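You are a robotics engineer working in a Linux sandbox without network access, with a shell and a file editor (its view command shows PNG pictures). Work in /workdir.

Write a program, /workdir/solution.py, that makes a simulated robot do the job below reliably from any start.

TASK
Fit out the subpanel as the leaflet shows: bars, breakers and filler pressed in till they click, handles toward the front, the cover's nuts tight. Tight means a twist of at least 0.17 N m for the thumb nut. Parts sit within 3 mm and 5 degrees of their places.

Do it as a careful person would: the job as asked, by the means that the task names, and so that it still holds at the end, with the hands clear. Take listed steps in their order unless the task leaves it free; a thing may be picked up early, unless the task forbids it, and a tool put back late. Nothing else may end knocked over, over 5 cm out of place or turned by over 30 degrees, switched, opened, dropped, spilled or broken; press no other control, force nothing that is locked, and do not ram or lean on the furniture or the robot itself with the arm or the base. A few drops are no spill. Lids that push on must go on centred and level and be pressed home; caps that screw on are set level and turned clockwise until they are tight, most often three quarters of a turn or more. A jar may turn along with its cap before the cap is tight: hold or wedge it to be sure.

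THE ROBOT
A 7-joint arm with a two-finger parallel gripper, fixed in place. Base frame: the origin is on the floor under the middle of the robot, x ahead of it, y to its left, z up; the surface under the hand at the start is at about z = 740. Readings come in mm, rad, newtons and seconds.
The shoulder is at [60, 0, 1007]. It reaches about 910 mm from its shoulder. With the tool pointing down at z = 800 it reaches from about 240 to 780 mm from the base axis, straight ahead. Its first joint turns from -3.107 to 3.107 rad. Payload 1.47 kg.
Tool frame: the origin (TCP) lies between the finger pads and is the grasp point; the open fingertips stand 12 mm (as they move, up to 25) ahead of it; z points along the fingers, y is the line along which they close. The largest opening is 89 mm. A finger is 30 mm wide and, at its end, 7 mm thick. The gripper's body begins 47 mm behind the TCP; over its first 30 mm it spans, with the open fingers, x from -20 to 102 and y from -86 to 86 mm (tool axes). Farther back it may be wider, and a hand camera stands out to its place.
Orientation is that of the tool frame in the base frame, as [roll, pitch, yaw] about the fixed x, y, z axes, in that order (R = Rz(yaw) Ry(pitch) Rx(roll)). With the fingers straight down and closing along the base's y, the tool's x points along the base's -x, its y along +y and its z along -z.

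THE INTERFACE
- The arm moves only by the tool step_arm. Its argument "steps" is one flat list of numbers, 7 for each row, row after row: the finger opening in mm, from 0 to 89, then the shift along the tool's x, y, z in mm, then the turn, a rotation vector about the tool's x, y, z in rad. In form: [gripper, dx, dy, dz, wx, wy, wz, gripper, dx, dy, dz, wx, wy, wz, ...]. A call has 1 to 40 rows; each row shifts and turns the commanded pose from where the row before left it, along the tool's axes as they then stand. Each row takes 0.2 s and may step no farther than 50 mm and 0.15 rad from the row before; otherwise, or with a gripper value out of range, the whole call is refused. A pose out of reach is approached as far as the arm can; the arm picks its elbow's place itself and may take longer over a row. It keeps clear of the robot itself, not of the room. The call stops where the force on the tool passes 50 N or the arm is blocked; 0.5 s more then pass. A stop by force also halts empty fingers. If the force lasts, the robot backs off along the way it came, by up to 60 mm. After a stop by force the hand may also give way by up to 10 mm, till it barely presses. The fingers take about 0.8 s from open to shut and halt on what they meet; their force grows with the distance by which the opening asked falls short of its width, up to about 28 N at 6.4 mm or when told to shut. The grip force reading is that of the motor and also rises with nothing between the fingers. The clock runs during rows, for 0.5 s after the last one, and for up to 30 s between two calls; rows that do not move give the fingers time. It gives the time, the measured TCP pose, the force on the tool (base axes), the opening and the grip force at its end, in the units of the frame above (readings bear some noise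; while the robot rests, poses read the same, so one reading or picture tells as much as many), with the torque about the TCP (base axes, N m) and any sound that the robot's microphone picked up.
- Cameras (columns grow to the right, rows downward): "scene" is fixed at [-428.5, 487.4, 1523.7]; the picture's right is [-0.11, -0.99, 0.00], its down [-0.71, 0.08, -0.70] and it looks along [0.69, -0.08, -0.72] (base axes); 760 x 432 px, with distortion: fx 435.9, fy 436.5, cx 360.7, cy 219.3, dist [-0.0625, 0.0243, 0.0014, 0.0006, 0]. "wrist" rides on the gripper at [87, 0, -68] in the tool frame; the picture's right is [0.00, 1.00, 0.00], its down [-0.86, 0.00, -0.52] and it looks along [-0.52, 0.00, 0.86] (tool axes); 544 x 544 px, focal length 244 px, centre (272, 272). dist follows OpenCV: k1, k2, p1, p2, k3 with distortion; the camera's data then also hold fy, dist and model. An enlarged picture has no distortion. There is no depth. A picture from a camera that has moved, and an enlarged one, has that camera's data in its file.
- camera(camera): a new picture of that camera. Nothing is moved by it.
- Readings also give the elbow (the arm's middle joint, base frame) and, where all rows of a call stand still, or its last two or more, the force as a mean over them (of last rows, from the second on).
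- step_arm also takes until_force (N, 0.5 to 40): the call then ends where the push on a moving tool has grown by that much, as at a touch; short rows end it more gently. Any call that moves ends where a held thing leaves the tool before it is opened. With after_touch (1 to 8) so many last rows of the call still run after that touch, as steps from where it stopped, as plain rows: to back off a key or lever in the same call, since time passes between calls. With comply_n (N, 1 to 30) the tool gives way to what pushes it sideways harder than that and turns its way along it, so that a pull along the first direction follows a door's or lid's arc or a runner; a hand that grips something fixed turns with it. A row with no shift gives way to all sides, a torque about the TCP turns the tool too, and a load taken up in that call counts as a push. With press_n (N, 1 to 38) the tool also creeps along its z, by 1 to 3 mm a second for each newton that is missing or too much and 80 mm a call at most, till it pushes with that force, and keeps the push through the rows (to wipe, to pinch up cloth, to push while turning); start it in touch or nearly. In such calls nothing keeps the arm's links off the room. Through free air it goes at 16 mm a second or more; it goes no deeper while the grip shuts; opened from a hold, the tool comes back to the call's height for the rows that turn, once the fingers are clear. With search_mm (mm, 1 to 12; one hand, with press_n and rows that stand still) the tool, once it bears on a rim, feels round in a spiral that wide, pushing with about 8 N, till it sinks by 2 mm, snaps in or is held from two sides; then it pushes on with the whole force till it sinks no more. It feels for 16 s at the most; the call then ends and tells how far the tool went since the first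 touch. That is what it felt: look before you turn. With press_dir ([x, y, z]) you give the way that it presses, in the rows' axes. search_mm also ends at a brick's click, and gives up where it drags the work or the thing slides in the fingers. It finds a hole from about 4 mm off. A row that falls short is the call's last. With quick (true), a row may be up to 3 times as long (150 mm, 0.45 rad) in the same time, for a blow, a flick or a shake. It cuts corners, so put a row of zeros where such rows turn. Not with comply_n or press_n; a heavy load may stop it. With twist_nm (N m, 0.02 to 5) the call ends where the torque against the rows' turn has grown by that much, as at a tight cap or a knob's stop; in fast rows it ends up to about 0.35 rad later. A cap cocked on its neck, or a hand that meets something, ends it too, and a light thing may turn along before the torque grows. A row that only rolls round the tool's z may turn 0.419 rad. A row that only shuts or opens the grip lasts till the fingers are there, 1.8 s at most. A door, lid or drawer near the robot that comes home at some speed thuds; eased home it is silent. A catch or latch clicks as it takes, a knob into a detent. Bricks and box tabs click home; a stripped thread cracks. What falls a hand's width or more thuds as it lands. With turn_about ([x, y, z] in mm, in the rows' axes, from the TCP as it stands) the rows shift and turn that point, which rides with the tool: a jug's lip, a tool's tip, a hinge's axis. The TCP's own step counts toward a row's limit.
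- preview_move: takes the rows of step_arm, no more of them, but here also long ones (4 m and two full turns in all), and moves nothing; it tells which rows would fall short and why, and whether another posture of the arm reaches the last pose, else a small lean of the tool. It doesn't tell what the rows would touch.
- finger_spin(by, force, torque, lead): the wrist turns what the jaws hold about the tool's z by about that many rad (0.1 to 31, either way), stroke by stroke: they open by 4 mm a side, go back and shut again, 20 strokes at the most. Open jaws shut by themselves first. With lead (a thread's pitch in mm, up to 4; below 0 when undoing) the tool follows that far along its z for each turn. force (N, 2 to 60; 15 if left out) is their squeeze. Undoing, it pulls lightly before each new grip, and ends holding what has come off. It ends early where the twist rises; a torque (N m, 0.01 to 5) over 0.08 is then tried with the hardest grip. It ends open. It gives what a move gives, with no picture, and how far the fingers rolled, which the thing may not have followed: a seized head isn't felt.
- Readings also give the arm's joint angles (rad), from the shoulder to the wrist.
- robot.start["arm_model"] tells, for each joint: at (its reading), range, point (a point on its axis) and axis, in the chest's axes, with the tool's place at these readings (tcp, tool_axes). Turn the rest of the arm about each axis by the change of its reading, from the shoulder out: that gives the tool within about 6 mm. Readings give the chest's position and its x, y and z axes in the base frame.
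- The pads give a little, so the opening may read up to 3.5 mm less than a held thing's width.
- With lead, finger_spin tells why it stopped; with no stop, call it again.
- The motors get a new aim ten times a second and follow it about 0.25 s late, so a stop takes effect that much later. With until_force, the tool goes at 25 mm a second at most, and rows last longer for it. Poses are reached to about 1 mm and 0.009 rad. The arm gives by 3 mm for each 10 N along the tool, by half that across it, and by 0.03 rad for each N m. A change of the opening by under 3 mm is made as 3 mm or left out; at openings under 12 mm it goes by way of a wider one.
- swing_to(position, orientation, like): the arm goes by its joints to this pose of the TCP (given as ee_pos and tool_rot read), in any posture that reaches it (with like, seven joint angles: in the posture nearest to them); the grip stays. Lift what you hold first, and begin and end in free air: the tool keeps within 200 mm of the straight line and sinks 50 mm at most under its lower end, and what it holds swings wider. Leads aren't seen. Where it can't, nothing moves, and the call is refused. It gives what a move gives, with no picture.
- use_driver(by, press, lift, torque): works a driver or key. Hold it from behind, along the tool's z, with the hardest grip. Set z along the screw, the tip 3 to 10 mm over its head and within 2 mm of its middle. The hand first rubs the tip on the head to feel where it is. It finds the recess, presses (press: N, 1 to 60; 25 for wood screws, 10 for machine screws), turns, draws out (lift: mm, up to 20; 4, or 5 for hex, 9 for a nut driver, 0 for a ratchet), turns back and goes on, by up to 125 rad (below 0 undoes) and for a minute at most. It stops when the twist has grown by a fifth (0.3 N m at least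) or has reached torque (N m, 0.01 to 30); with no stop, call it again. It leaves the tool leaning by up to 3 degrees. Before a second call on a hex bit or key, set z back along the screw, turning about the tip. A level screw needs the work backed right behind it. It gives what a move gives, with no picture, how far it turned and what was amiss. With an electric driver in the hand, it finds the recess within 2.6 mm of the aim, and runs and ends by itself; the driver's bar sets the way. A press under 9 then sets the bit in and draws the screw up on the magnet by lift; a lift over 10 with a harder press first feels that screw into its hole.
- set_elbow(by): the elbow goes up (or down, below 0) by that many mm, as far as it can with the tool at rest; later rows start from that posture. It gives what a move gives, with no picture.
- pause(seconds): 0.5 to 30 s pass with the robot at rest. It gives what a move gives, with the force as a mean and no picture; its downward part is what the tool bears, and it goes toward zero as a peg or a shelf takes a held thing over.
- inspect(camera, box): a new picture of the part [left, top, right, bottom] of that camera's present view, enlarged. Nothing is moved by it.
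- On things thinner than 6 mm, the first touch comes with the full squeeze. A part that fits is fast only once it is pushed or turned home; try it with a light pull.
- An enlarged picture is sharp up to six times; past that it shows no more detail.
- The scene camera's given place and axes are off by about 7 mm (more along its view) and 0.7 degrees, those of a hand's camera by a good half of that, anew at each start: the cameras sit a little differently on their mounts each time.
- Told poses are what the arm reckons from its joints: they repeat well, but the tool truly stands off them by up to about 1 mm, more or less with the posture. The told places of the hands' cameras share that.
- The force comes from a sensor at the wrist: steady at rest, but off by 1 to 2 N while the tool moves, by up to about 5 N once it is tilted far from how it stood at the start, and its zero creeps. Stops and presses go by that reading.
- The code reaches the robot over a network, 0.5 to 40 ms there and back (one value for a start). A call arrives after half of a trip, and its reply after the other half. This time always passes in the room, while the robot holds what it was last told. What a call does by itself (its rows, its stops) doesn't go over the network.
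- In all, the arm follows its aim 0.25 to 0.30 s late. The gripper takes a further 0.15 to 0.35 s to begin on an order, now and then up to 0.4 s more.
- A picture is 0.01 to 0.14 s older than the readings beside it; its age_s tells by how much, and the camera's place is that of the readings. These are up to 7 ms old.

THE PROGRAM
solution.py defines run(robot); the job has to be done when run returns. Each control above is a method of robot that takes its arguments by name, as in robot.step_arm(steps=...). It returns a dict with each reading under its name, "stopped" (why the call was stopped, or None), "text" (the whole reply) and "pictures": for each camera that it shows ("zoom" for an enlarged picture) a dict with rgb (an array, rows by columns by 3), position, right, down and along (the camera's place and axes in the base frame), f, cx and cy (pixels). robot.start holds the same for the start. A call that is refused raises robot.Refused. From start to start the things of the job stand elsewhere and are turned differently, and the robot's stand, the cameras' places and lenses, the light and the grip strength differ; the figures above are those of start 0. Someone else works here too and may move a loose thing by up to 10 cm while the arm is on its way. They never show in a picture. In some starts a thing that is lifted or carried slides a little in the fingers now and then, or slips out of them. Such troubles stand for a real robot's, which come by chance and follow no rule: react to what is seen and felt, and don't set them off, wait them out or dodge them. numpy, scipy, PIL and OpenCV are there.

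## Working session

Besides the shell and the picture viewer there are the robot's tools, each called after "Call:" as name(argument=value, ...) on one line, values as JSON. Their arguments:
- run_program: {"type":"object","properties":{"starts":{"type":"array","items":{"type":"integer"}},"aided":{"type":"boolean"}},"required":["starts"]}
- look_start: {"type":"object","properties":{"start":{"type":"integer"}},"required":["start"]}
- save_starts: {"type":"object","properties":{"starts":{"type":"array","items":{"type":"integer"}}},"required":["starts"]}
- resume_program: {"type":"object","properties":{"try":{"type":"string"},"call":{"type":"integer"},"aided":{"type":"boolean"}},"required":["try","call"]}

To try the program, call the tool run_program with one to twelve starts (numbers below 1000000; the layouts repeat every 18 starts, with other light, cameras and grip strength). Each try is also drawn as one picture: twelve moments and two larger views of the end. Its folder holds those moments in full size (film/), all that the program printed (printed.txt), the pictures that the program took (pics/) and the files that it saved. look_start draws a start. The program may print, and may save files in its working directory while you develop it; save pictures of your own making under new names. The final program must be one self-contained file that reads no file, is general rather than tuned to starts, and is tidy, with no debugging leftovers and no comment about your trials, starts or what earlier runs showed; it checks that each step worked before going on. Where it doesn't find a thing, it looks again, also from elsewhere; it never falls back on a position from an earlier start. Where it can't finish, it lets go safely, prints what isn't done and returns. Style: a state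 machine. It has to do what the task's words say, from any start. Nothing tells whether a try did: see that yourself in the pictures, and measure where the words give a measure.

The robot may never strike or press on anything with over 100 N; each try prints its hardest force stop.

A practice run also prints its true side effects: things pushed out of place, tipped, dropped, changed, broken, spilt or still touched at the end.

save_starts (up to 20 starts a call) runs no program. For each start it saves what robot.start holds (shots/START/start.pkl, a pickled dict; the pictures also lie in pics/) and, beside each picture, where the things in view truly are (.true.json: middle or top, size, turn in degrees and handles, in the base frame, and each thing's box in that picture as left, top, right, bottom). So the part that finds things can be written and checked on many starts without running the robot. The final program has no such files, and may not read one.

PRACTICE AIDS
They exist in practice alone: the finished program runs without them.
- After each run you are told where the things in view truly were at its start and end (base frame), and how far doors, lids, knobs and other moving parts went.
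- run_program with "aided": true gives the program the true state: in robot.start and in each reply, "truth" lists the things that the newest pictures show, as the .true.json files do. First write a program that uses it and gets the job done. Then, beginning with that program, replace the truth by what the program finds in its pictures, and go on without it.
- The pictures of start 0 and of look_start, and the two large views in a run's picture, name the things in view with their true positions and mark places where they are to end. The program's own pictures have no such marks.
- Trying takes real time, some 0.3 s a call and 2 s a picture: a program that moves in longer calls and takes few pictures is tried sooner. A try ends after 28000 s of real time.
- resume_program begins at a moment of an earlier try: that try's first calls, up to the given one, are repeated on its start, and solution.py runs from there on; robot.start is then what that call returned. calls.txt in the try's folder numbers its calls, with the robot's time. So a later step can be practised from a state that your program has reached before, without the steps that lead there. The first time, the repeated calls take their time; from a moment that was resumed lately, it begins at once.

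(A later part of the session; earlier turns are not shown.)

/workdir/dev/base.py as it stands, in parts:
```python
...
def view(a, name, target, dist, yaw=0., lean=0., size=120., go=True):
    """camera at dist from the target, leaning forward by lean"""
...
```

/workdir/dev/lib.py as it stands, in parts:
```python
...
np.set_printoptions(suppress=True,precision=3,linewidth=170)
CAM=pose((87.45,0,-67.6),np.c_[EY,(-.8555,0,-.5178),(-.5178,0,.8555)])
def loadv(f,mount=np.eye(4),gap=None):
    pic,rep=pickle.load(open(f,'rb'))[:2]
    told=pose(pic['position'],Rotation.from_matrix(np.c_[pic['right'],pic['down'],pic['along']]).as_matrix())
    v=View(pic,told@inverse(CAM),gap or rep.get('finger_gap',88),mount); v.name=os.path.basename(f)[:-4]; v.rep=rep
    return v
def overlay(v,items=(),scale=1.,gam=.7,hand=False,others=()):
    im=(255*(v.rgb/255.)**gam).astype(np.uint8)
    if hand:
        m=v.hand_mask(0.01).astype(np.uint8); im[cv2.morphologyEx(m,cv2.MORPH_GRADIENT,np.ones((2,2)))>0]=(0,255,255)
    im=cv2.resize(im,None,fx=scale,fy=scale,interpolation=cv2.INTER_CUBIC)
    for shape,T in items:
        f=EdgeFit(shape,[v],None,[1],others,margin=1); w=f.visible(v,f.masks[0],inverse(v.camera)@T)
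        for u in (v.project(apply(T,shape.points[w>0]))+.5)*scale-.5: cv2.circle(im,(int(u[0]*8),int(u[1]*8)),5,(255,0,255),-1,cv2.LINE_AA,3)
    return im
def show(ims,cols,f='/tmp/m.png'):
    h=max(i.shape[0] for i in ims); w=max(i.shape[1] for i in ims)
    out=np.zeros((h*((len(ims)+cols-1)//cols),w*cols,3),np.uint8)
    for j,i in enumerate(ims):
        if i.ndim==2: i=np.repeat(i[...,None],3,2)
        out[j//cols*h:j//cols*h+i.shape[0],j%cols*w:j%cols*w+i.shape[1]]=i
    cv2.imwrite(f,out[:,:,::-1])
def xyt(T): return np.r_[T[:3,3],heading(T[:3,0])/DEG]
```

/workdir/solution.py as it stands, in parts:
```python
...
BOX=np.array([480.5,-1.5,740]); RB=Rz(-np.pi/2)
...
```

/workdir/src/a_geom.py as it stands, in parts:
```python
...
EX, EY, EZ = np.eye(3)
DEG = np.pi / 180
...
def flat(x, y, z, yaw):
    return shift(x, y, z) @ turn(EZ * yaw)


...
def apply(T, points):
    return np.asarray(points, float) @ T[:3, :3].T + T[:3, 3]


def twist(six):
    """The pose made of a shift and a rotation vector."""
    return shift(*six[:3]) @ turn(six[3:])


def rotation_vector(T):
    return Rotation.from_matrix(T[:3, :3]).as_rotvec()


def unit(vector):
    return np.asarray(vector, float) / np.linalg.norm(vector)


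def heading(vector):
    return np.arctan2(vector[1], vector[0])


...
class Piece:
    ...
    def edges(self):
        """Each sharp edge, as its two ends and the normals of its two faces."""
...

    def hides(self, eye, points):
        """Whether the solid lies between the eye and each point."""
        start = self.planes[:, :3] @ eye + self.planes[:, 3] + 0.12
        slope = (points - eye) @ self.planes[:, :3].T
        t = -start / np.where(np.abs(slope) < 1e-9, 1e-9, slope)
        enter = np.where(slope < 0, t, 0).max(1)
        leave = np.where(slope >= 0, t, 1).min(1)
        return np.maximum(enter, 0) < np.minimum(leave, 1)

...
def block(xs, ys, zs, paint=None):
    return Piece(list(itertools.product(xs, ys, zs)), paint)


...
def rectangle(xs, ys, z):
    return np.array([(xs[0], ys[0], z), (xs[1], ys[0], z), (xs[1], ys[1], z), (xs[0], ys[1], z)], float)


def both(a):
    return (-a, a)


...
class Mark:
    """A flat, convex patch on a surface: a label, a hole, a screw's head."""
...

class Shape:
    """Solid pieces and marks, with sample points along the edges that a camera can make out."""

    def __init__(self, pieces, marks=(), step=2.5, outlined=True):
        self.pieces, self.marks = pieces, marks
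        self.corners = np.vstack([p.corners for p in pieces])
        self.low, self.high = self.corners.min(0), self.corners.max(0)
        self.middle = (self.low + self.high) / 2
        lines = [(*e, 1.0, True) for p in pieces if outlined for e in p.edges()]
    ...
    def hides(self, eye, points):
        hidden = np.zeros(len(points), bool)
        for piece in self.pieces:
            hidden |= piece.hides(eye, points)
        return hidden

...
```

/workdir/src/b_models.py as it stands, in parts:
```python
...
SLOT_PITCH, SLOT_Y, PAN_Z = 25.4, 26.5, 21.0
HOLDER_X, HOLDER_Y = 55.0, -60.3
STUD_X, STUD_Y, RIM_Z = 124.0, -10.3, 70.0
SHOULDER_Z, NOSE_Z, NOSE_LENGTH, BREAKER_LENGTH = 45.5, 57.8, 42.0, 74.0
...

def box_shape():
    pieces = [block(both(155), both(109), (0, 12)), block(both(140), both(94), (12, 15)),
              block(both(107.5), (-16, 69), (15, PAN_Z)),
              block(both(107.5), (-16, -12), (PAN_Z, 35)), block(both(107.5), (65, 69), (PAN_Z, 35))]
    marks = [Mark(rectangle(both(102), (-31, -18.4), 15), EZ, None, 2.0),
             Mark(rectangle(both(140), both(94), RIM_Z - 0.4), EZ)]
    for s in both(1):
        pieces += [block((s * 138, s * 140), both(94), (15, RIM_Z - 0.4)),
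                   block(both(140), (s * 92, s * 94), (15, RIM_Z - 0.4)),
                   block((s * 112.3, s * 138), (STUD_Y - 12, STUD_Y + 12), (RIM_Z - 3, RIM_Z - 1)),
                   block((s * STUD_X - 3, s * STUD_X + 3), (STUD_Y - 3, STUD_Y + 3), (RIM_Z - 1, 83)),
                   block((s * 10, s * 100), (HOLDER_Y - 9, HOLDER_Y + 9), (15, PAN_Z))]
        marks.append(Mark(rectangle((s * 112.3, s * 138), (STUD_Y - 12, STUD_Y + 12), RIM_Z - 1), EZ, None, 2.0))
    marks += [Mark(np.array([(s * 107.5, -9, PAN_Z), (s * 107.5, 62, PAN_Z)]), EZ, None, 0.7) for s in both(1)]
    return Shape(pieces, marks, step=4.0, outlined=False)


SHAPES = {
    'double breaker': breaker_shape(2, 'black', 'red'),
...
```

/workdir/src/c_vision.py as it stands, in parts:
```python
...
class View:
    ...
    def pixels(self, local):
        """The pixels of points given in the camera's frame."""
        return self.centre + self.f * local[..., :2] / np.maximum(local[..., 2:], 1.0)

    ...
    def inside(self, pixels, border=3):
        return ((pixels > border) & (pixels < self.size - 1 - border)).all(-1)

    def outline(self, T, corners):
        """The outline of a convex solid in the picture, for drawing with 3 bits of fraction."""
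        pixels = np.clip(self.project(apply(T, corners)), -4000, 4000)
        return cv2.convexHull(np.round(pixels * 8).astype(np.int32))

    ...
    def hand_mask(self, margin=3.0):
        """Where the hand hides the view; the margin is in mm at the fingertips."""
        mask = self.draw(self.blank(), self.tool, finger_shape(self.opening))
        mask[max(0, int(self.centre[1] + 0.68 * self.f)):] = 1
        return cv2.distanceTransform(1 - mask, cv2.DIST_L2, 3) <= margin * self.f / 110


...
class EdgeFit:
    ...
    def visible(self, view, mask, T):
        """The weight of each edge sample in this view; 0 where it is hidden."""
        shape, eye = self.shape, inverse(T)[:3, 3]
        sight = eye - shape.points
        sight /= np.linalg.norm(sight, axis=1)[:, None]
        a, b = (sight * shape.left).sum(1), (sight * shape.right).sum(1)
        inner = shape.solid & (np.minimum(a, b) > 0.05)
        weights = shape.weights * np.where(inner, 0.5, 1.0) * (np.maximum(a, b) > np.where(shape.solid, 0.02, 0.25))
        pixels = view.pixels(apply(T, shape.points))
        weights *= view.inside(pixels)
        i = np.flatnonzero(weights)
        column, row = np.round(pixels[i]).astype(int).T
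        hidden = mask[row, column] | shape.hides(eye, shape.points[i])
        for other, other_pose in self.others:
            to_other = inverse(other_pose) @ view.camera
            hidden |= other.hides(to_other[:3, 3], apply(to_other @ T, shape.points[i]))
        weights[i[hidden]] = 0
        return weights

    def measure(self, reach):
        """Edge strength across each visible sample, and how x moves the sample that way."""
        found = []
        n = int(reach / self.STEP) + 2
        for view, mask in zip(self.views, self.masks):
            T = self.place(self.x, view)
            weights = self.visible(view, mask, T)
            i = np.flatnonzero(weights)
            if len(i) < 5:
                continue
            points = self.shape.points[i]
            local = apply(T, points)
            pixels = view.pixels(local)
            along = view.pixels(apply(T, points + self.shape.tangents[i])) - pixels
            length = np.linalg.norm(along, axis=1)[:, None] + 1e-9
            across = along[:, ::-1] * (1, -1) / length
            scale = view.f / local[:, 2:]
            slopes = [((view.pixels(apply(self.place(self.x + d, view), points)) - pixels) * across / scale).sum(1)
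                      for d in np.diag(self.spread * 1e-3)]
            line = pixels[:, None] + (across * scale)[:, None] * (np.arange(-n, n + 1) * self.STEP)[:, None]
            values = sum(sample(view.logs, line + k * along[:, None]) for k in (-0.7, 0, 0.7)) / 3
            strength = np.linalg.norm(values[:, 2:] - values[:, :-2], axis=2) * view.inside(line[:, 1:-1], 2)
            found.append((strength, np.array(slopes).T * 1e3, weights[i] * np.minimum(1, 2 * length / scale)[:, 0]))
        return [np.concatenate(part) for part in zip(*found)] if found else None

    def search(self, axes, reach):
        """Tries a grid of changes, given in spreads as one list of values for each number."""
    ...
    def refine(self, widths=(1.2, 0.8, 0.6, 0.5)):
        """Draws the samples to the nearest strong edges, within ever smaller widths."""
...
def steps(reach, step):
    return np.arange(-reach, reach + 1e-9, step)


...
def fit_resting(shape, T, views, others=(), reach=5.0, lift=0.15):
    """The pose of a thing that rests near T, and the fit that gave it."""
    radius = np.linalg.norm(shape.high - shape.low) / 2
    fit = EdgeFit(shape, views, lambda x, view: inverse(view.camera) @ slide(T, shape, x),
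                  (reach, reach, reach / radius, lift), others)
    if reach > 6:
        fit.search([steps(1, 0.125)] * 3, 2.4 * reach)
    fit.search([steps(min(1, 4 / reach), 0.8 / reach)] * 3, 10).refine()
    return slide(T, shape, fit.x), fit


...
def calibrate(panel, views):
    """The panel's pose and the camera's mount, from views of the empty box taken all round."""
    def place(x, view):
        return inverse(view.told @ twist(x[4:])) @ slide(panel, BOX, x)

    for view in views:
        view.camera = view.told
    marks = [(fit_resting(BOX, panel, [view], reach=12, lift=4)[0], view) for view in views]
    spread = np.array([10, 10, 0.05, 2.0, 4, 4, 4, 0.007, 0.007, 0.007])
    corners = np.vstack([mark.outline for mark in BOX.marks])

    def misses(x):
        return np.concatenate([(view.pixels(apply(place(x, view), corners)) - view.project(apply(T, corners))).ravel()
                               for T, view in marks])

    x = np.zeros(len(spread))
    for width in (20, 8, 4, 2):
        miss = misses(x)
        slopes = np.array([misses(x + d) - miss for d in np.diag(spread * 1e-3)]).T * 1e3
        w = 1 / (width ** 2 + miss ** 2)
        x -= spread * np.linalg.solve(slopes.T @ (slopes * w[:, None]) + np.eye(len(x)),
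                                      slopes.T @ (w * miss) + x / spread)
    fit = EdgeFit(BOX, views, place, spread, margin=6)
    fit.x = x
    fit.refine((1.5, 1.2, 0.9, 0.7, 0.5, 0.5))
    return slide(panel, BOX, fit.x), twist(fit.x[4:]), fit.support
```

View /tmp/m.png

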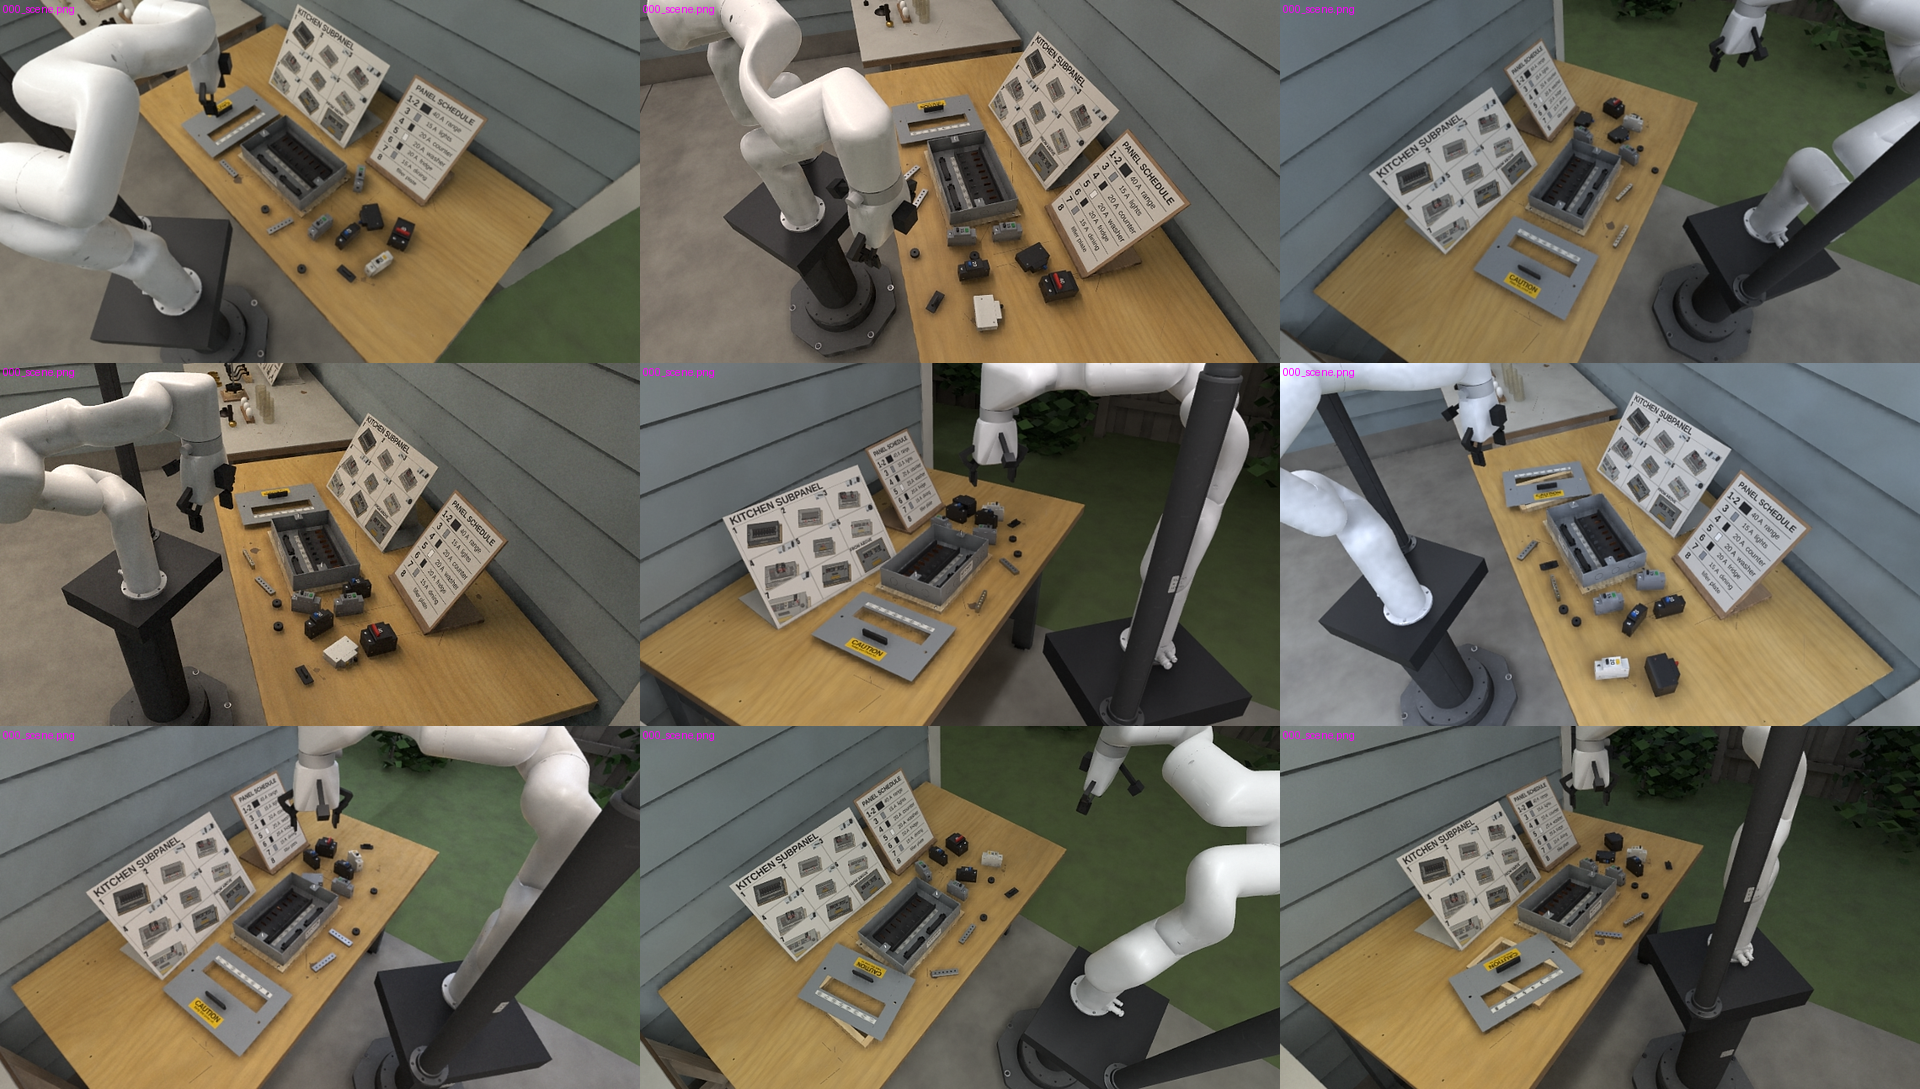

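```bash
cd /workdir; sed -i 's/CAM=pose((87.45,0,-67.6),np.c_\[EY,(-.8555,0,-.5178),(-.5178,0,.8555)\])/CAM=pose((87.04,0,-67.47),np.c_[EY,(-.8559,0,-.5171),(-.5171,0,.8559)])/' dev/lib.py; grep CAM= dev/lib.py
cat > /tmp/t.py <<'E'
exec(open('/workdir/dev/lib.py').read())
V=[loadv(f'/workdir/runs/006_start1/B{i}.pkl') for i in range(10)]
for v in V: print(v.name, v.told[:3,3], v.told[:3,2], heading(v.tool[:3,0])/DEG, v.f)
T=flat(484,3,740,-88*DEG)
for sub in (range(10),[0,2,3,6,7],[0,1,4,5,6,7],[0,2,3,8,9]):
    t=time.time(); P,M,s=calibrate(T,[V[i] for i in sub]); print(xyt(P),M[:3,3],rotation_vector(M)*1e3,s,time.time()-t)
P,M,s=calibrate(T,V)
for v in V: v.camera=v.told@M
show([overlay(V[i],[(BOX,P)],1.,hand=True) for i in (0,2,4,6,8,9)],3)
E
rm -f /tmp/m.png; python /tmp/t.py; sed -n 1,200p runs/006_start1/solution.py | tail -32
```

```text
CAM=pose((87.04,0,-67.47),np.c_[EY,(-.8559,0,-.5171),(-.5171,0,.8559)])
B0 [ 468.6   -0.8 1069.9] [ 0.004 -0.001 -1.   ] -0.273289367463784 480.0
B1 [ 599.5   -0.6 1039.3] [-0.432 -0.001 -0.902] -0.21065141469092205 480.0
B2 [ 469.6   -0.3 1069.5] [ 0.001 -0.005 -1.   ] -90.18653877780187 480.0
B3 [ 470.2   -0.6 1069.4] [-0.004  0.    -1.   ] 89.63120838517357 480.0
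B4 [ 469.5 -144.6 1032.5] [-0.     0.48  -0.877] -90.05330191986559 480.0
B5 [ 469.5  142.4 1033. ] [-0.002 -0.478 -0.878] 90.06375658058862 480.0
B6 [ 351.1  -81.9 1032.8] [ 0.397  0.271 -0.877] -145.64303302141673 480.0
B7 [ 350.6   80.1 1032.7] [ 0.396 -0.27  -0.877] 145.74153462187013 480.0
B8 [ 565.6 -107.9 1032.9] [-0.32   0.355 -0.878] -48.18587534894549 480.0
B9 [ 564.9  106.8 1032.9] [-0.32  -0.36  -0.877] 48.25454602340292 480.0
[480.553  -1.64  739.161 -90.271] [ 1.948 -8.684  5.603] [-20.263  -6.992   1.276] 0.5443847527048172 0.7881100177764893
[480.418  -2.066 740.666 -90.12 ] [ 1.238 -0.557  5.816] [ 4.384 -5.442 -0.129] 0.6435287385764589 0.3654942512512207
[480.495  -2.567 740.095 -90.178] [ 1.681 -2.6    0.919] [-1.991 -5.794 -0.178] 0.5895602378974845 0.42472195625305176
[480.482  -1.919 739.948 -90.906] [ 0.982 -1.075  5.771] [ 3.261 -4.637 13.46 ] 0.5854398870527096 0.34072160720825195
    along = R@np.array([-np.sin(CAM_PITCH),0,np.cos(CAM_PITCH)])
    p = np.asarray(target,float)-dist*along-R@CAM_P
    if swing(a,K,p,R):
        h = min(272,max(46,244.4*size/2/dist))
        return a.snap(name,[272-h,272-h,272+h,272+h])
def run(robot):
    a = Arm(robot); K=Kin(robot.start)
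    sc=robot.start['pictures']['scene']
    c=[470,0,770]
    for i,(yaw,lean,d) in enumerate([(np.pi,0,300),(np.pi,0.45,300),(1.57,0,300),(-1.57,0,300),(1.57,0.5,300),(-1.57,0.5,300),(0.6,0.5,300),(-0.6,0.5,300),(2.3,0.5,300),(-2.3,0.5,300)]):
        sview(a,K,f'B{i}',c,d,yaw,lean,340)
        if i in (0,2,3,6,7):
            for j,(x,y) in enumerate([(-1,-1),(1,-1),(-1,1),(1,1)]):
                a.snap(f'B{i}_{j}',[272+x*60-66,272+y*60-66,272+x*60+66,272+y*60+66])
    # gripper seen from the scene camera
    p=np.array([330,260,1180.])
    z=np.array(sc['down']); x=np.array(sc['along']); y=np.cross(z,x)
    v=p-sc['position']; v/=np.linalg.norm(v)
    z=np.array([0,0,-1.])+0.0; 
    for nm,sg in (('f',1),('s',0)):
        zz=z-v*(z@v); zz/=np.linalg.norm(zz)
        xx=v if sg else np.cross(zz,v)
        R=np.c_[xx,np.cross(zz,xx),zz]
        swing(a,K,p,R)
        for g in ((88,42,10) if sg else (42,)):
            a.jaw(g,8)
            u=project(sc,a.p-a.R[:,2]*70)
            a.snap(f'G{nm}{g}',[u[0]-140,u[1]-100,u[0]+140,u[1]+100],'scene')
    swing(a,K,[470,-100,1000],down(np.pi))
    for g in (88,74,42,25,10,0):
        print(a.jaw(g,8)['finger_gap'])
        a.snap(f'W{g}')
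```

View /tmp/m.png

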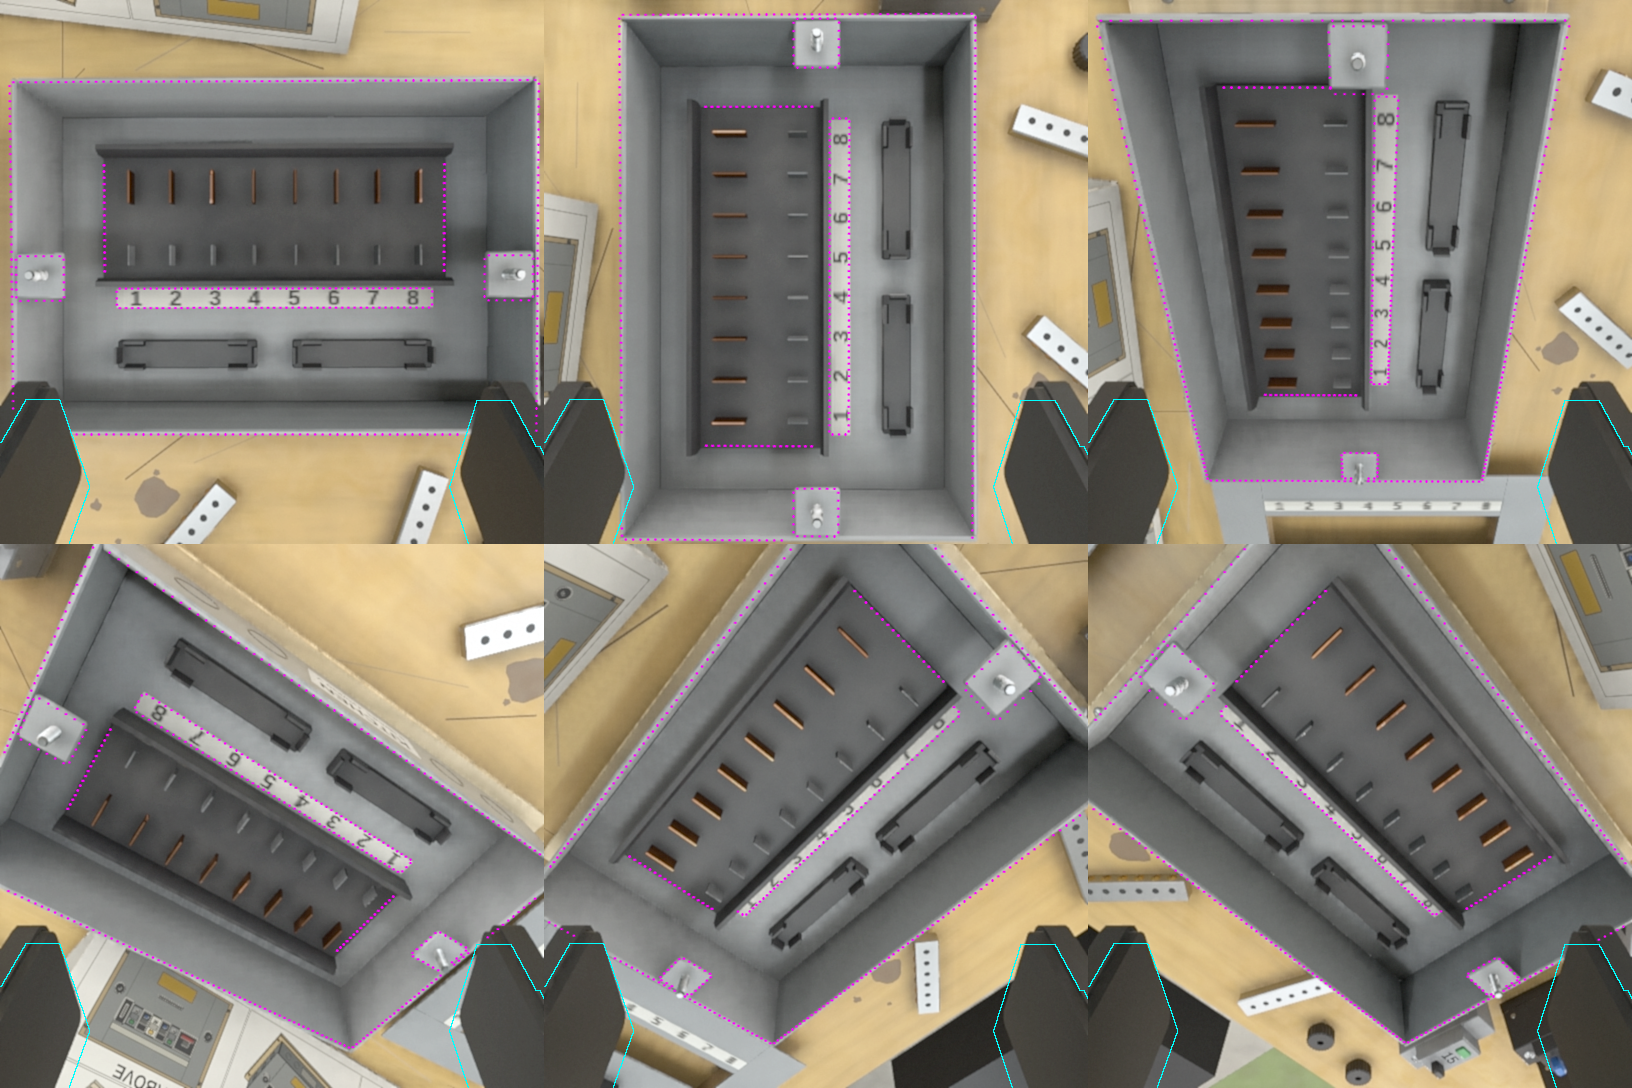

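```bash
cd /workdir; cat dev/meas.py dev/ba.py; cat > /tmp/t.py <<'E'
exec(open('/workdir/dev/lib.py').read())
M=twist([.9,-1.4,5.0,1.4e-3,-3.7e-3,-1.1e-3])
P=flat(480.5,-1.5,740,-90*DEG)
V=[loadv(f'/workdir/runs/006_start1/B{i}.pkl',M) for i in (0,2,4,6,8,9)]
show([overlay(v,[(BOX,P)],1.3,hand=True) for v in V],3)
E
rm -f /tmp/m.png; python /tmp/t.py
```

```text
import sys; sys.path.insert(0,'/workdir/dev')
from ba import *
x=np.load('/workdir/dev/ba1.npy'); x[2]-=0.5
V=[load(f) for f in sorted(glob.glob('/workdir/runs/006_start1/B*.pkl'))]
for v in V: v['g']=int(v['name'][1])
for f in ['runs/006_start1/W88.pkl']+[f'runs/005_start1/{n}.pkl' for n in 'box_topL box_topR box_oblL box_oblR cov_top cov_obl box_obl'.split()]+['runs/003_start1/boxz.pkl','runs/003_start1/leaf.pkl']:
    v=load('/workdir/'+f); v['g']=V[-1]['g']+1; V.append(v)
for v in V: v['R'],v['p']=corr(v,x,x[7+6*v['g']:13+6*v['g']])
for n in 'gf_top gf_obl s_top s_obl af_top af_obl d_top d_obl afl_top f_top f_obl nut_top bar_top bar_obl'.split():
    v=load(f'/workdir/runs/005_start1/{n}.pkl'); v['R'],v['p']=corr(v,x); V.append(v)
N={v['name']:v for v in V}
def frame(x,y,deg,z=0): 
    T=np.eye(4); T[:3,:3]=Rot.from_euler('z',deg,degrees=True).as_matrix(); T[:3,3]=[x,y,z]; return T
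def samp(v,X):
    u=proj(v,v['R'],v['p'],X.reshape(-1,3)).reshape(*X.shape[:2],2).astype(np.float32)-0.5
    return cv2.remap(v['rgb'],u[...,0],u[...,1],cv2.INTER_CUBIC)
def ortho(v,T,z,ur,vr,s,gam=0.7,grid=10,axes=(0,1,2)):
    us=np.arange(ur[0],ur[1],1/s)+.5/s; vs=np.arange(vr[1],vr[0],-1/s)-.5/s
    U,W=np.meshgrid(us,vs); X=np.zeros(U.shape+(3,)); X[...,axes[0]]=U; X[...,axes[1]]=W; X[...,axes[2]]=z
    X=X@T[:3,:3].T+T[:3,3]
    im=samp(v,X); im=(255*(im/255.)**gam).astype(np.uint8)
    for a in np.arange(np.ceil(ur[0]/grid)*grid,ur[1],grid):
        for b in np.arange(np.ceil(vr[0]/grid)*grid,vr[1],grid):
            cv2.drawMarker(im,(int((a-ur[0])*s),int((vr[1]-b)*s)),(255,0,255),cv2.MARKER_CROSS,3)
        cv2.putText(im,'%g'%a,(int((a-ur[0])*s)-8,10),0,.33,(0,255,255))
    for b in np.arange(np.ceil(vr[0]/grid)*grid,vr[1],grid): cv2.putText(im,'%g'%b,(0,int((vr[1]-b)*s)+3),0,.33,(0,255,255))
    return im
def tomo(views,T,ax,rng,ar,br,s,grid=5):
    """edges along axis ax over rng; section over the other two axes"""
    o=[i for i in range(3) if i!=ax]
    A,B=np.meshgrid(np.arange(ar[0],ar[1],1/s)+.5/s,np.arange(br[1],br[0],-1/s)-.5/s)
    tot=0
    for v in views:
        acc=0;n=0
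        for t in np.linspace(*rng,9):
            X=np.zeros(A.shape+(3,)); X[...,ax]=t; X[...,o[0]]=A; X[...,o[1]]=B
            im=samp(v,X@T[:3,:3].T+T[:3,3]).astype(np.float32).mean(2)
            ok=cv2.erode((im>0).astype(np.uint8),np.ones((9,9))); im=cv2.GaussianBlur(np.log(im+10),(0,0),1)
            acc=acc+np.stack([cv2.Sobel(im,-1,1,0),cv2.Sobel(im,-1,0,1)])*ok; n=n+ok
        g=np.hypot(*(acc/np.maximum(n,4))); tot=tot+np.minimum(g/0.25,1)
    im=np.repeat((255*tot/tot.max()).astype(np.uint8)[...,None],3,2).copy()
    for a in np.arange(np.ceil(ar[0]/grid)*grid,ar[1],grid):
        for b in np.arange(np.ceil(br[0]/grid)*grid,br[1],grid):
            cv2.drawMarker(im,(int((a-ar[0])*s),int((br[1]-b)*s)),(255,0,255),cv2.MARKER_CROSS,2)
        if a%10==0: cv2.putText(im,'%g'%a,(int((a-ar[0])*s)-8,10),0,.33,(0,255,255))
    for b in np.arange(np.ceil(br[0]/grid)*grid,br[1],grid): cv2.putText(im,'%g'%b,(0,int((br[1]-b)*s)+3),0,.33,(0,255,255))
    return im
def save(*ims,f='/tmp/m.png',v=True):
    if v:
        w=max(i.shape[1] for i in ims); im=np.vstack([np.pad(i,((0,4),(0,w-i.shape[1]),(0,0))) for i in ims])
    else:
        h=max(i.shape[0] for i in ims); im=np.hstack([np.pad(i,((0,h-i.shape[0]),(0,4),(0,0))) for i in ims])
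    if f: cv2.imwrite(f,im[:,:,::-1])
    return im
import sys,glob,pickle,numpy as np,cv2
from scipy.spatial.transform import Rotation as Rot
from scipy.optimize import least_squares
def load(f):
    pic,rep=pickle.load(open(f,'rb'))
    Rc=Rot.from_matrix(np.c_[pic['right'],pic['down'],pic['along']]).as_matrix()
    return dict(rgb=pic['rgb'],R=Rc,p=np.array(pic['position'],float),f=pic['f'],c=np.array([pic['cx'],pic['cy']]),rep=rep,name=f.split('/')[-1][:-4])
def corr(v,h,e=np.zeros(6)):
    R=v['R']@Rot.from_rotvec(h[3:6]).as_matrix(); p=v['p']+v['R']@h[:3]
    return Rot.from_rotvec(e[3:]).as_matrix()@R,p+e[:3]
def proj(v,R,p,X,k=1.):
    d=(X-p)@R
    return v['c']+k*v['f']*d[:,:2]/d[:,2:]
def ray(v,R,u,k=1.):
    d=np.c_[(u-v['c'])/(k*v['f']),np.ones(len(u))]@R.T
    return d/np.linalg.norm(d,axis=1)[:,None]
def tri(p1,d1,p2,d2):
    b=p2-p1; c=(d1*d2).sum(1); s=1-c*c+1e-12
    t1=((d1*b).sum(1)-c*(d2*b).sum(1))/s; t2=(c*(d1*b).sum(1)-(d2*b).sum(1))/s
    A=p1+d1*t1[:,None]; B=p2+d2*t2[:,None]
    return (A+B)/2,A-B
if __name__=='__main__':
    V=[load(f) for f in sorted(glob.glob('runs/006_start1/B*.pkl'))]
    for v in V: v['g']=int(v['name'][1])
    for f in ['runs/006_start1/W88.pkl']+[f'runs/005_start1/{n}.pkl' for n in 'box_topL box_topR box_oblL box_oblR cov_top cov_obl box_obl'.split()]+['runs/003_start1/boxz.pkl','runs/003_start1/leaf.pkl']:
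        v=load(f); v['g']=V[-1]['g']+1; V.append(v)
    G=V[-1]['g']+1
    sift=cv2.SIFT_create(contrastThreshold=0.02,enable_precise_upscale=True)
    for v in V:
        k,d=sift.detectAndCompute(cv2.cvtColor(v['rgb'],cv2.COLOR_RGB2GRAY),None)
        k2=[i for i,x in enumerate(k) if x.size<14]
        v['k']=np.array([k[i].pt for i in k2])+0.5; v['d']=d[k2]
        v['ray']=np.c_[(v['k']-v['c'])/v['f'],np.ones(len(k2))]
    A=[];B=[];GA=[];GB=[]
    RG=np.zeros((G,3,3));PG=np.zeros((G,3))
    for v in V: RG[v['g']]=v['R'];PG[v['g']]=v['p']
    for i,a in enumerate(V):
        for j,b in enumerate(V[:i]):
            if a['g']==b['g'] or np.linalg.norm(a['p']-b['p'])<60: continue
            for x,y in cv2.BFMatcher().knnMatch(a['d'],b['d'],k=2):
                if x.distance<0.72*y.distance:
                    A.append(a['ray'][x.queryIdx]);B.append(b['ray'][x.trainIdx]);GA.append(a['g']);GB.append(b['g'])
    A,B,GA,GB=map(np.array,(A,B,GA,GB))
    def res(x,k,out=False):
        e=x[7:].reshape(-1,6)
        R=Rot.from_rotvec(e[:,3:]).as_matrix()@RG@Rot.from_rotvec(x[3:6]).as_matrix(); P=PG+RG@x[:3]+e[:,:3]
        sc=np.array([1,1,1+x[6]])
        da=np.einsum('nij,nj->ni',R[GA[k]],A[k]*sc); db=np.einsum('nij,nj->ni',R[GB[k]],B[k]*sc)
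        da/=np.linalg.norm(da,axis=1)[:,None]; db/=np.linalg.norm(db,axis=1)[:,None]
        b=P[GB[k]]-P[GA[k]]
        r=(np.cross(da,db)*b).sum(1)/np.sqrt((np.cross(da,b)**2).sum(1)+(np.cross(db,b)**2).sum(1))*300
        if out: return r,tri2(P[GA[k]],da,P[GB[k]],db)
        return np.r_[r/0.2,(e/[.3,.3,.3,.001,.001,.001]).ravel(),x[:6]/[3,3,3,.01,.01,.01],x[6]/0.003]
    def tri2(p1,d1,p2,d2): return tri(p1,d1,p2,d2)[0]
    x=np.zeros(7+6*G); al=np.arange(len(A))
    np.set_printoptions(suppress=True)
    st=np.r_[[1,1,1,.003,.003,.003,.001],[1,1,1,.003,.003,.003]*G]*1e-3
    for th in (6,4,3,2,1.5,1,1,0.7,.7,0.5,.5,.5,.5):
        r,X=res(x,al,True)
        k=al[(abs(r)<th*2)&(X[:,2]>715)&(X[:,2]<1000)]
        cell=np.floor(X[k]/20).astype(int); _,inv,cnt=np.unique(cell,axis=0,return_inverse=True,return_counts=True)
        r0=res(x,k); J=np.stack([(res(x+np.eye(len(x))[i]*st[i],k)-r0)/st[i] for i in range(len(x))],1)
        w=np.ones(len(r0)); w[:len(k)]=np.minimum(1,30/cnt[inv.ravel()])/(1+(r0[:len(k)]*.2/(th/3))**2)**2*min(1,.5/th)**2
        x=x-np.linalg.solve(J.T@(J*w[:,None]),J.T@(w*r0))
        print(th,len(k),np.round(x[:7],4),np.median(abs(r0[:len(k)]))*.2)
    np.set_printoptions(suppress=True)
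    print(np.round(x[7:].reshape(-1,6)*[1,1,1,1e3,1e3,1e3],2))
    r,X=res(x,k,True)
    h,e=np.histogram(X[:,2],np.arange(730,840,0.5)); print([(float(a),int(b)) for a,b in zip(e,h) if b>25])
    np.save('dev/ba1.npy',x)
```

View /tmp/m.png

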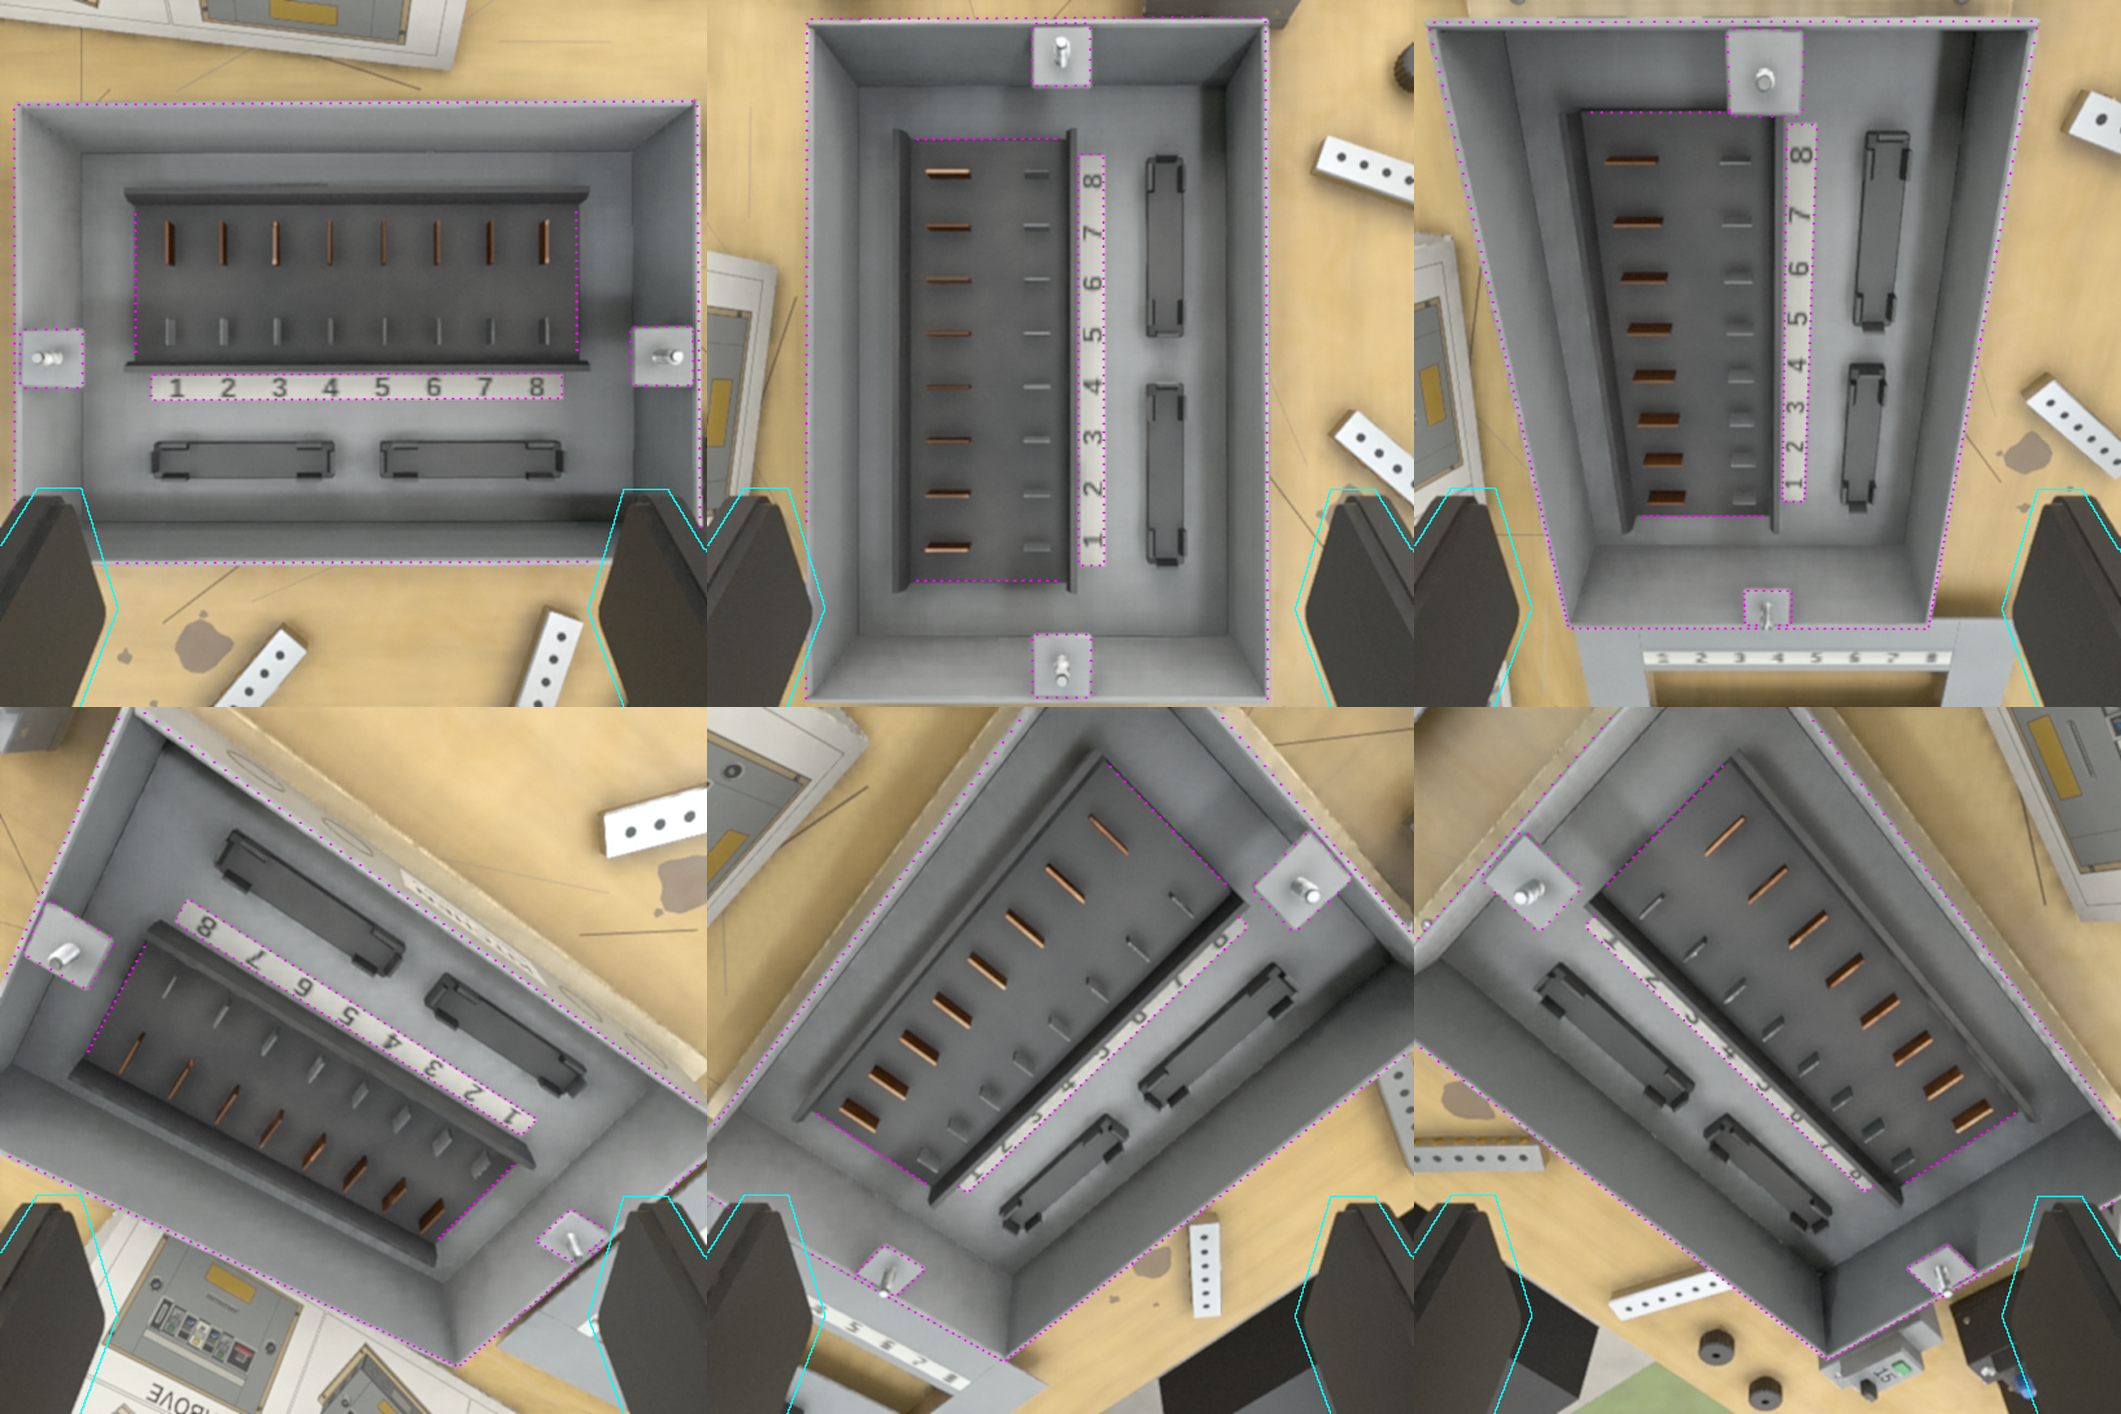

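```bash
cd /workdir; python - <<'E'
import re
p='src/a_geom.py'; s=open(p).read()
a=s.index('class Shape:'); b=s.index('    def hides(self, eye, points):\n        hidden = np.zeros')
s=s[:a]+'''TONES = {'black': -1, 'white': 1, 'light': 1}


class Shape:
    """Solid pieces and marks, with sample points along the edges that a camera can make out.

    Pieces without a paint only hide things and stand in the way."""

    def __init__(self, pieces, marks=(), step=2.5):
        self.pieces, self.marks = pieces, marks
        self.corners = np.vstack([p.corners for p in pieces])
        self.low, self.high = self.corners.min(0), self.corners.max(0)
        self.middle = (self.low + self.high) / 2
        lines = [(a, b, left, right, left + right, 1.0, p.paint, True)
                 for p in pieces if p.paint for a, b, left, right in p.edges() if np.linalg.norm(b - a) > 2.5]
        lines += [(a, b, m.normal, m.normal, (a + b) / 2 - m.outline.mean(0), m.weight, m.paint, False)
                  for m in marks for a, b in zip(m.outline, np.roll(m.outline, 1, 0))]
        rows = []
        for a, b, left, right, outward, weight, paint, solid in lines:
            n = max(1, round(np.linalg.norm(b - a) / step))
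            rows += [np.r_[a + (b - a) * (i + 0.5) / n, unit(b - a), left, right, unit(outward),
                           weight, TONES.get(paint, 0), solid] for i in range(n)]
        rows = np.array(rows).reshape(-1, 18)
        self.points, self.tangents, self.left, self.right, self.outward = np.split(rows[:, :15], 5, axis=1)
        self.weights, self.tones, self.solid = rows[:, 15], rows[:, 16], rows[:, 17] > 0

'''+s[b:]
open(p,'w').write(s)
p='src/b_models.py'; s=open(p).read()
s=s.replace(", outlined=False","")
a=s.index('def box_shape'); b=s.index('SHAPES = {')
s=s[:a]+'''def box_shape():
    pieces = [block(both(155), both(109), (0, 12)), block(both(140), both(94), (12, 15)),
              block(both(107.5), (-16, 69), (15, PAN_Z), 'black'),
              block(both(107.5), (-16, -12), (PAN_Z, 35)), block(both(107.5), (65, 69), (PAN_Z, 35))]
    marks = [Mark(rectangle(both(102), (-31, -18.4), 15), EZ, 'white', 2.0),
             Mark(rectangle(both(140), both(94), RIM_Z - 0.4), EZ, None, 0.7)]
    for s in both(1):
        bracket = (s * 112.3, s * 138), (STUD_Y - 12, STUD_Y + 12)
        pieces += [block((s * 138, s * 140), both(94), (15, RIM_Z - 0.4)),
                   block(both(140), (s * 92, s * 94), (15, RIM_Z - 0.4)),
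                   block(*bracket, (RIM_Z - 3, RIM_Z - 1)),
                   block((s * STUD_X - 3, s * STUD_X + 3), (STUD_Y - 3, STUD_Y + 3), (RIM_Z - 1, STUD_Z)),
                   block((s * 11.5, s * 98.5), (HOLDER_Y - 8.5, HOLDER_Y + 8.5), (15, PAN_Z), 'black')]
        marks.append(Mark(rectangle(*bracket, RIM_Z - 1), EZ, 'light', 2.0))
    return Shape(pieces, marks, step=4.0)


'''+s[b:]
s=s.replace("STUD_X, STUD_Y, RIM_Z = 124.0, -10.3, 70.0","STUD_X, STUD_Y, STUD_Z, RIM_Z = 124.0, -10.3, 83.0, 70.0")
open(p,'w').write(s)
p='src/c_vision.py'; s=open(p).read()
s=s.replace('''        """The weight of each edge sample in this view; 0 where it is hidden."""''','''        """The weight of each edge sample in this view, 0 where it is hidden, and its tone."""''')
s=s.replace('''        weights[i[hidden]] = 0
        return weights''','''        weights[i[hidden]] = 0
        return weights, shape.tones * ~inner''')
s=s.replace("weights = self.visible(view, mask, T)","weights, tones = self.visible(view, mask, T)")
s=s.replace('''            strength = np.linalg.norm(values[:, 2:] - values[:, :-2], axis=2) * view.inside(line[:, 1:-1], 2)
''','''            rise = values[:, 2:] - values[:, :-2]
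            outward = ((view.pixels(apply(T, points + self.shape.outward[i])) - pixels) * across).sum(1)
            likely = rise.sum(2) * (outward * tones[i])[:, None] <= 0
            strength = np.linalg.norm(rise, axis=2) * likely * view.inside(line[:, 1:-1], 2)
''')
s=s.replace('''    fit.search([steps(min(1, 4 / reach), 0.8 / reach)] * 3, 10).refine()''','''    fit.search([steps(min(1, 4 / reach), 0.8 / reach)] * 3 + [steps(1, 0.25) if lift > 1 else [0]], 10).refine()''')
s=s.replace("reach=12, lift=4)","reach=12, lift=10)")
s=s.replace("0.68 * self.f","0.85 * self.f")
open(p,'w').write(s)
E
sed -i 's/w=f.visible(v,f.masks\[0\],inverse(v.camera)@T)/w=f.visible(v,f.masks[0],inverse(v.camera)@T)[0]/' dev/lib.py
cat > /tmp/t.py <<'E'
exec(open('/workdir/dev/lib.py').read())
V=[loadv(f'/workdir/runs/006_start1/B{i}.pkl') for i in range(10)]
T=flat(484,3,740,-88*DEG)
for v in V:
    P,f=fit_resting(BOX,T,[v],reach=12,lift=10); print(v.name,xyt(P),f.support)
for sub in (range(10),[0,2,3,6,7],[0,1,4,5,6,7],[0,2,3,8,9],[1,4,5,6,7]):
    t=time.time(); P,M,s=calibrate(T,[V[i] for i in sub]); print(xyt(P),M[:3,3],rotation_vector(M)*1e3,s,time.time()-t)
P,M,s=calibrate(T,V)
for v in V: v.camera=v.told@M
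show([overlay(V[i],[(BOX,P)],1.8,hand=True) for i in (0,6)],2)
E
rm -f /tmp/m.png; python /tmp/t.py
```

```text
B0 [478.761  -2.669 746.643 -90.119] 0.6452304305769109
B1 [481.443  -2.038 746.193 -90.109] 0.6294113892289944
B2 [479.864   1.328 746.513 -90.096] 0.681360515164475
B3 [481.002  -4.515 746.273 -90.21 ] 0.6684521448280395
B4 [480.508  -0.525 742.087 -90.144] 0.5498787202409864
B5 [480.893  -0.41  746.712 -90.009] 0.6585062418751826
B6 [479.362  -2.135 747.088 -90.165] 0.6878683987271671
B7 [479.809  -1.31  745.98  -89.99 ] 0.6327873373229456
B8 [476.676  -3.644 736.736 -89.92 ] 0.4927062751318125
B9 [481.523  -0.489 746.531 -90.037] 0.5651490568264433
[480.665  -2.097 739.822 -91.263] [ 3.73  -1.808  6.65 ] [  0.64  -12.969  18.281] 0.5902321849148038 1.2593424320220947
[480.463  -2.16  741.008 -90.323] [ 1.757 -0.673  5.535] [ 3.486 -7.201  3.151] 0.6125982738423605 0.598029375076294
[480.718  -1.983 740.027 -90.248] [ 1.956 -2.065  6.607] [-0.422 -6.732  1.852] 0.6331363020954516 0.6792540550231934
[480.449  -2.13  739.896 -91.147] [ 1.405 -1.412  6.796] [ 1.071 -5.888 17.297] 0.5732014022920462 0.61197829246521
[480.762  -1.813 737.402 -89.683] [ 0.492 -3.085  8.785] [ 0.213 -1.718 -6.885] 0.6360967619232759 0.5306506156921387
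```

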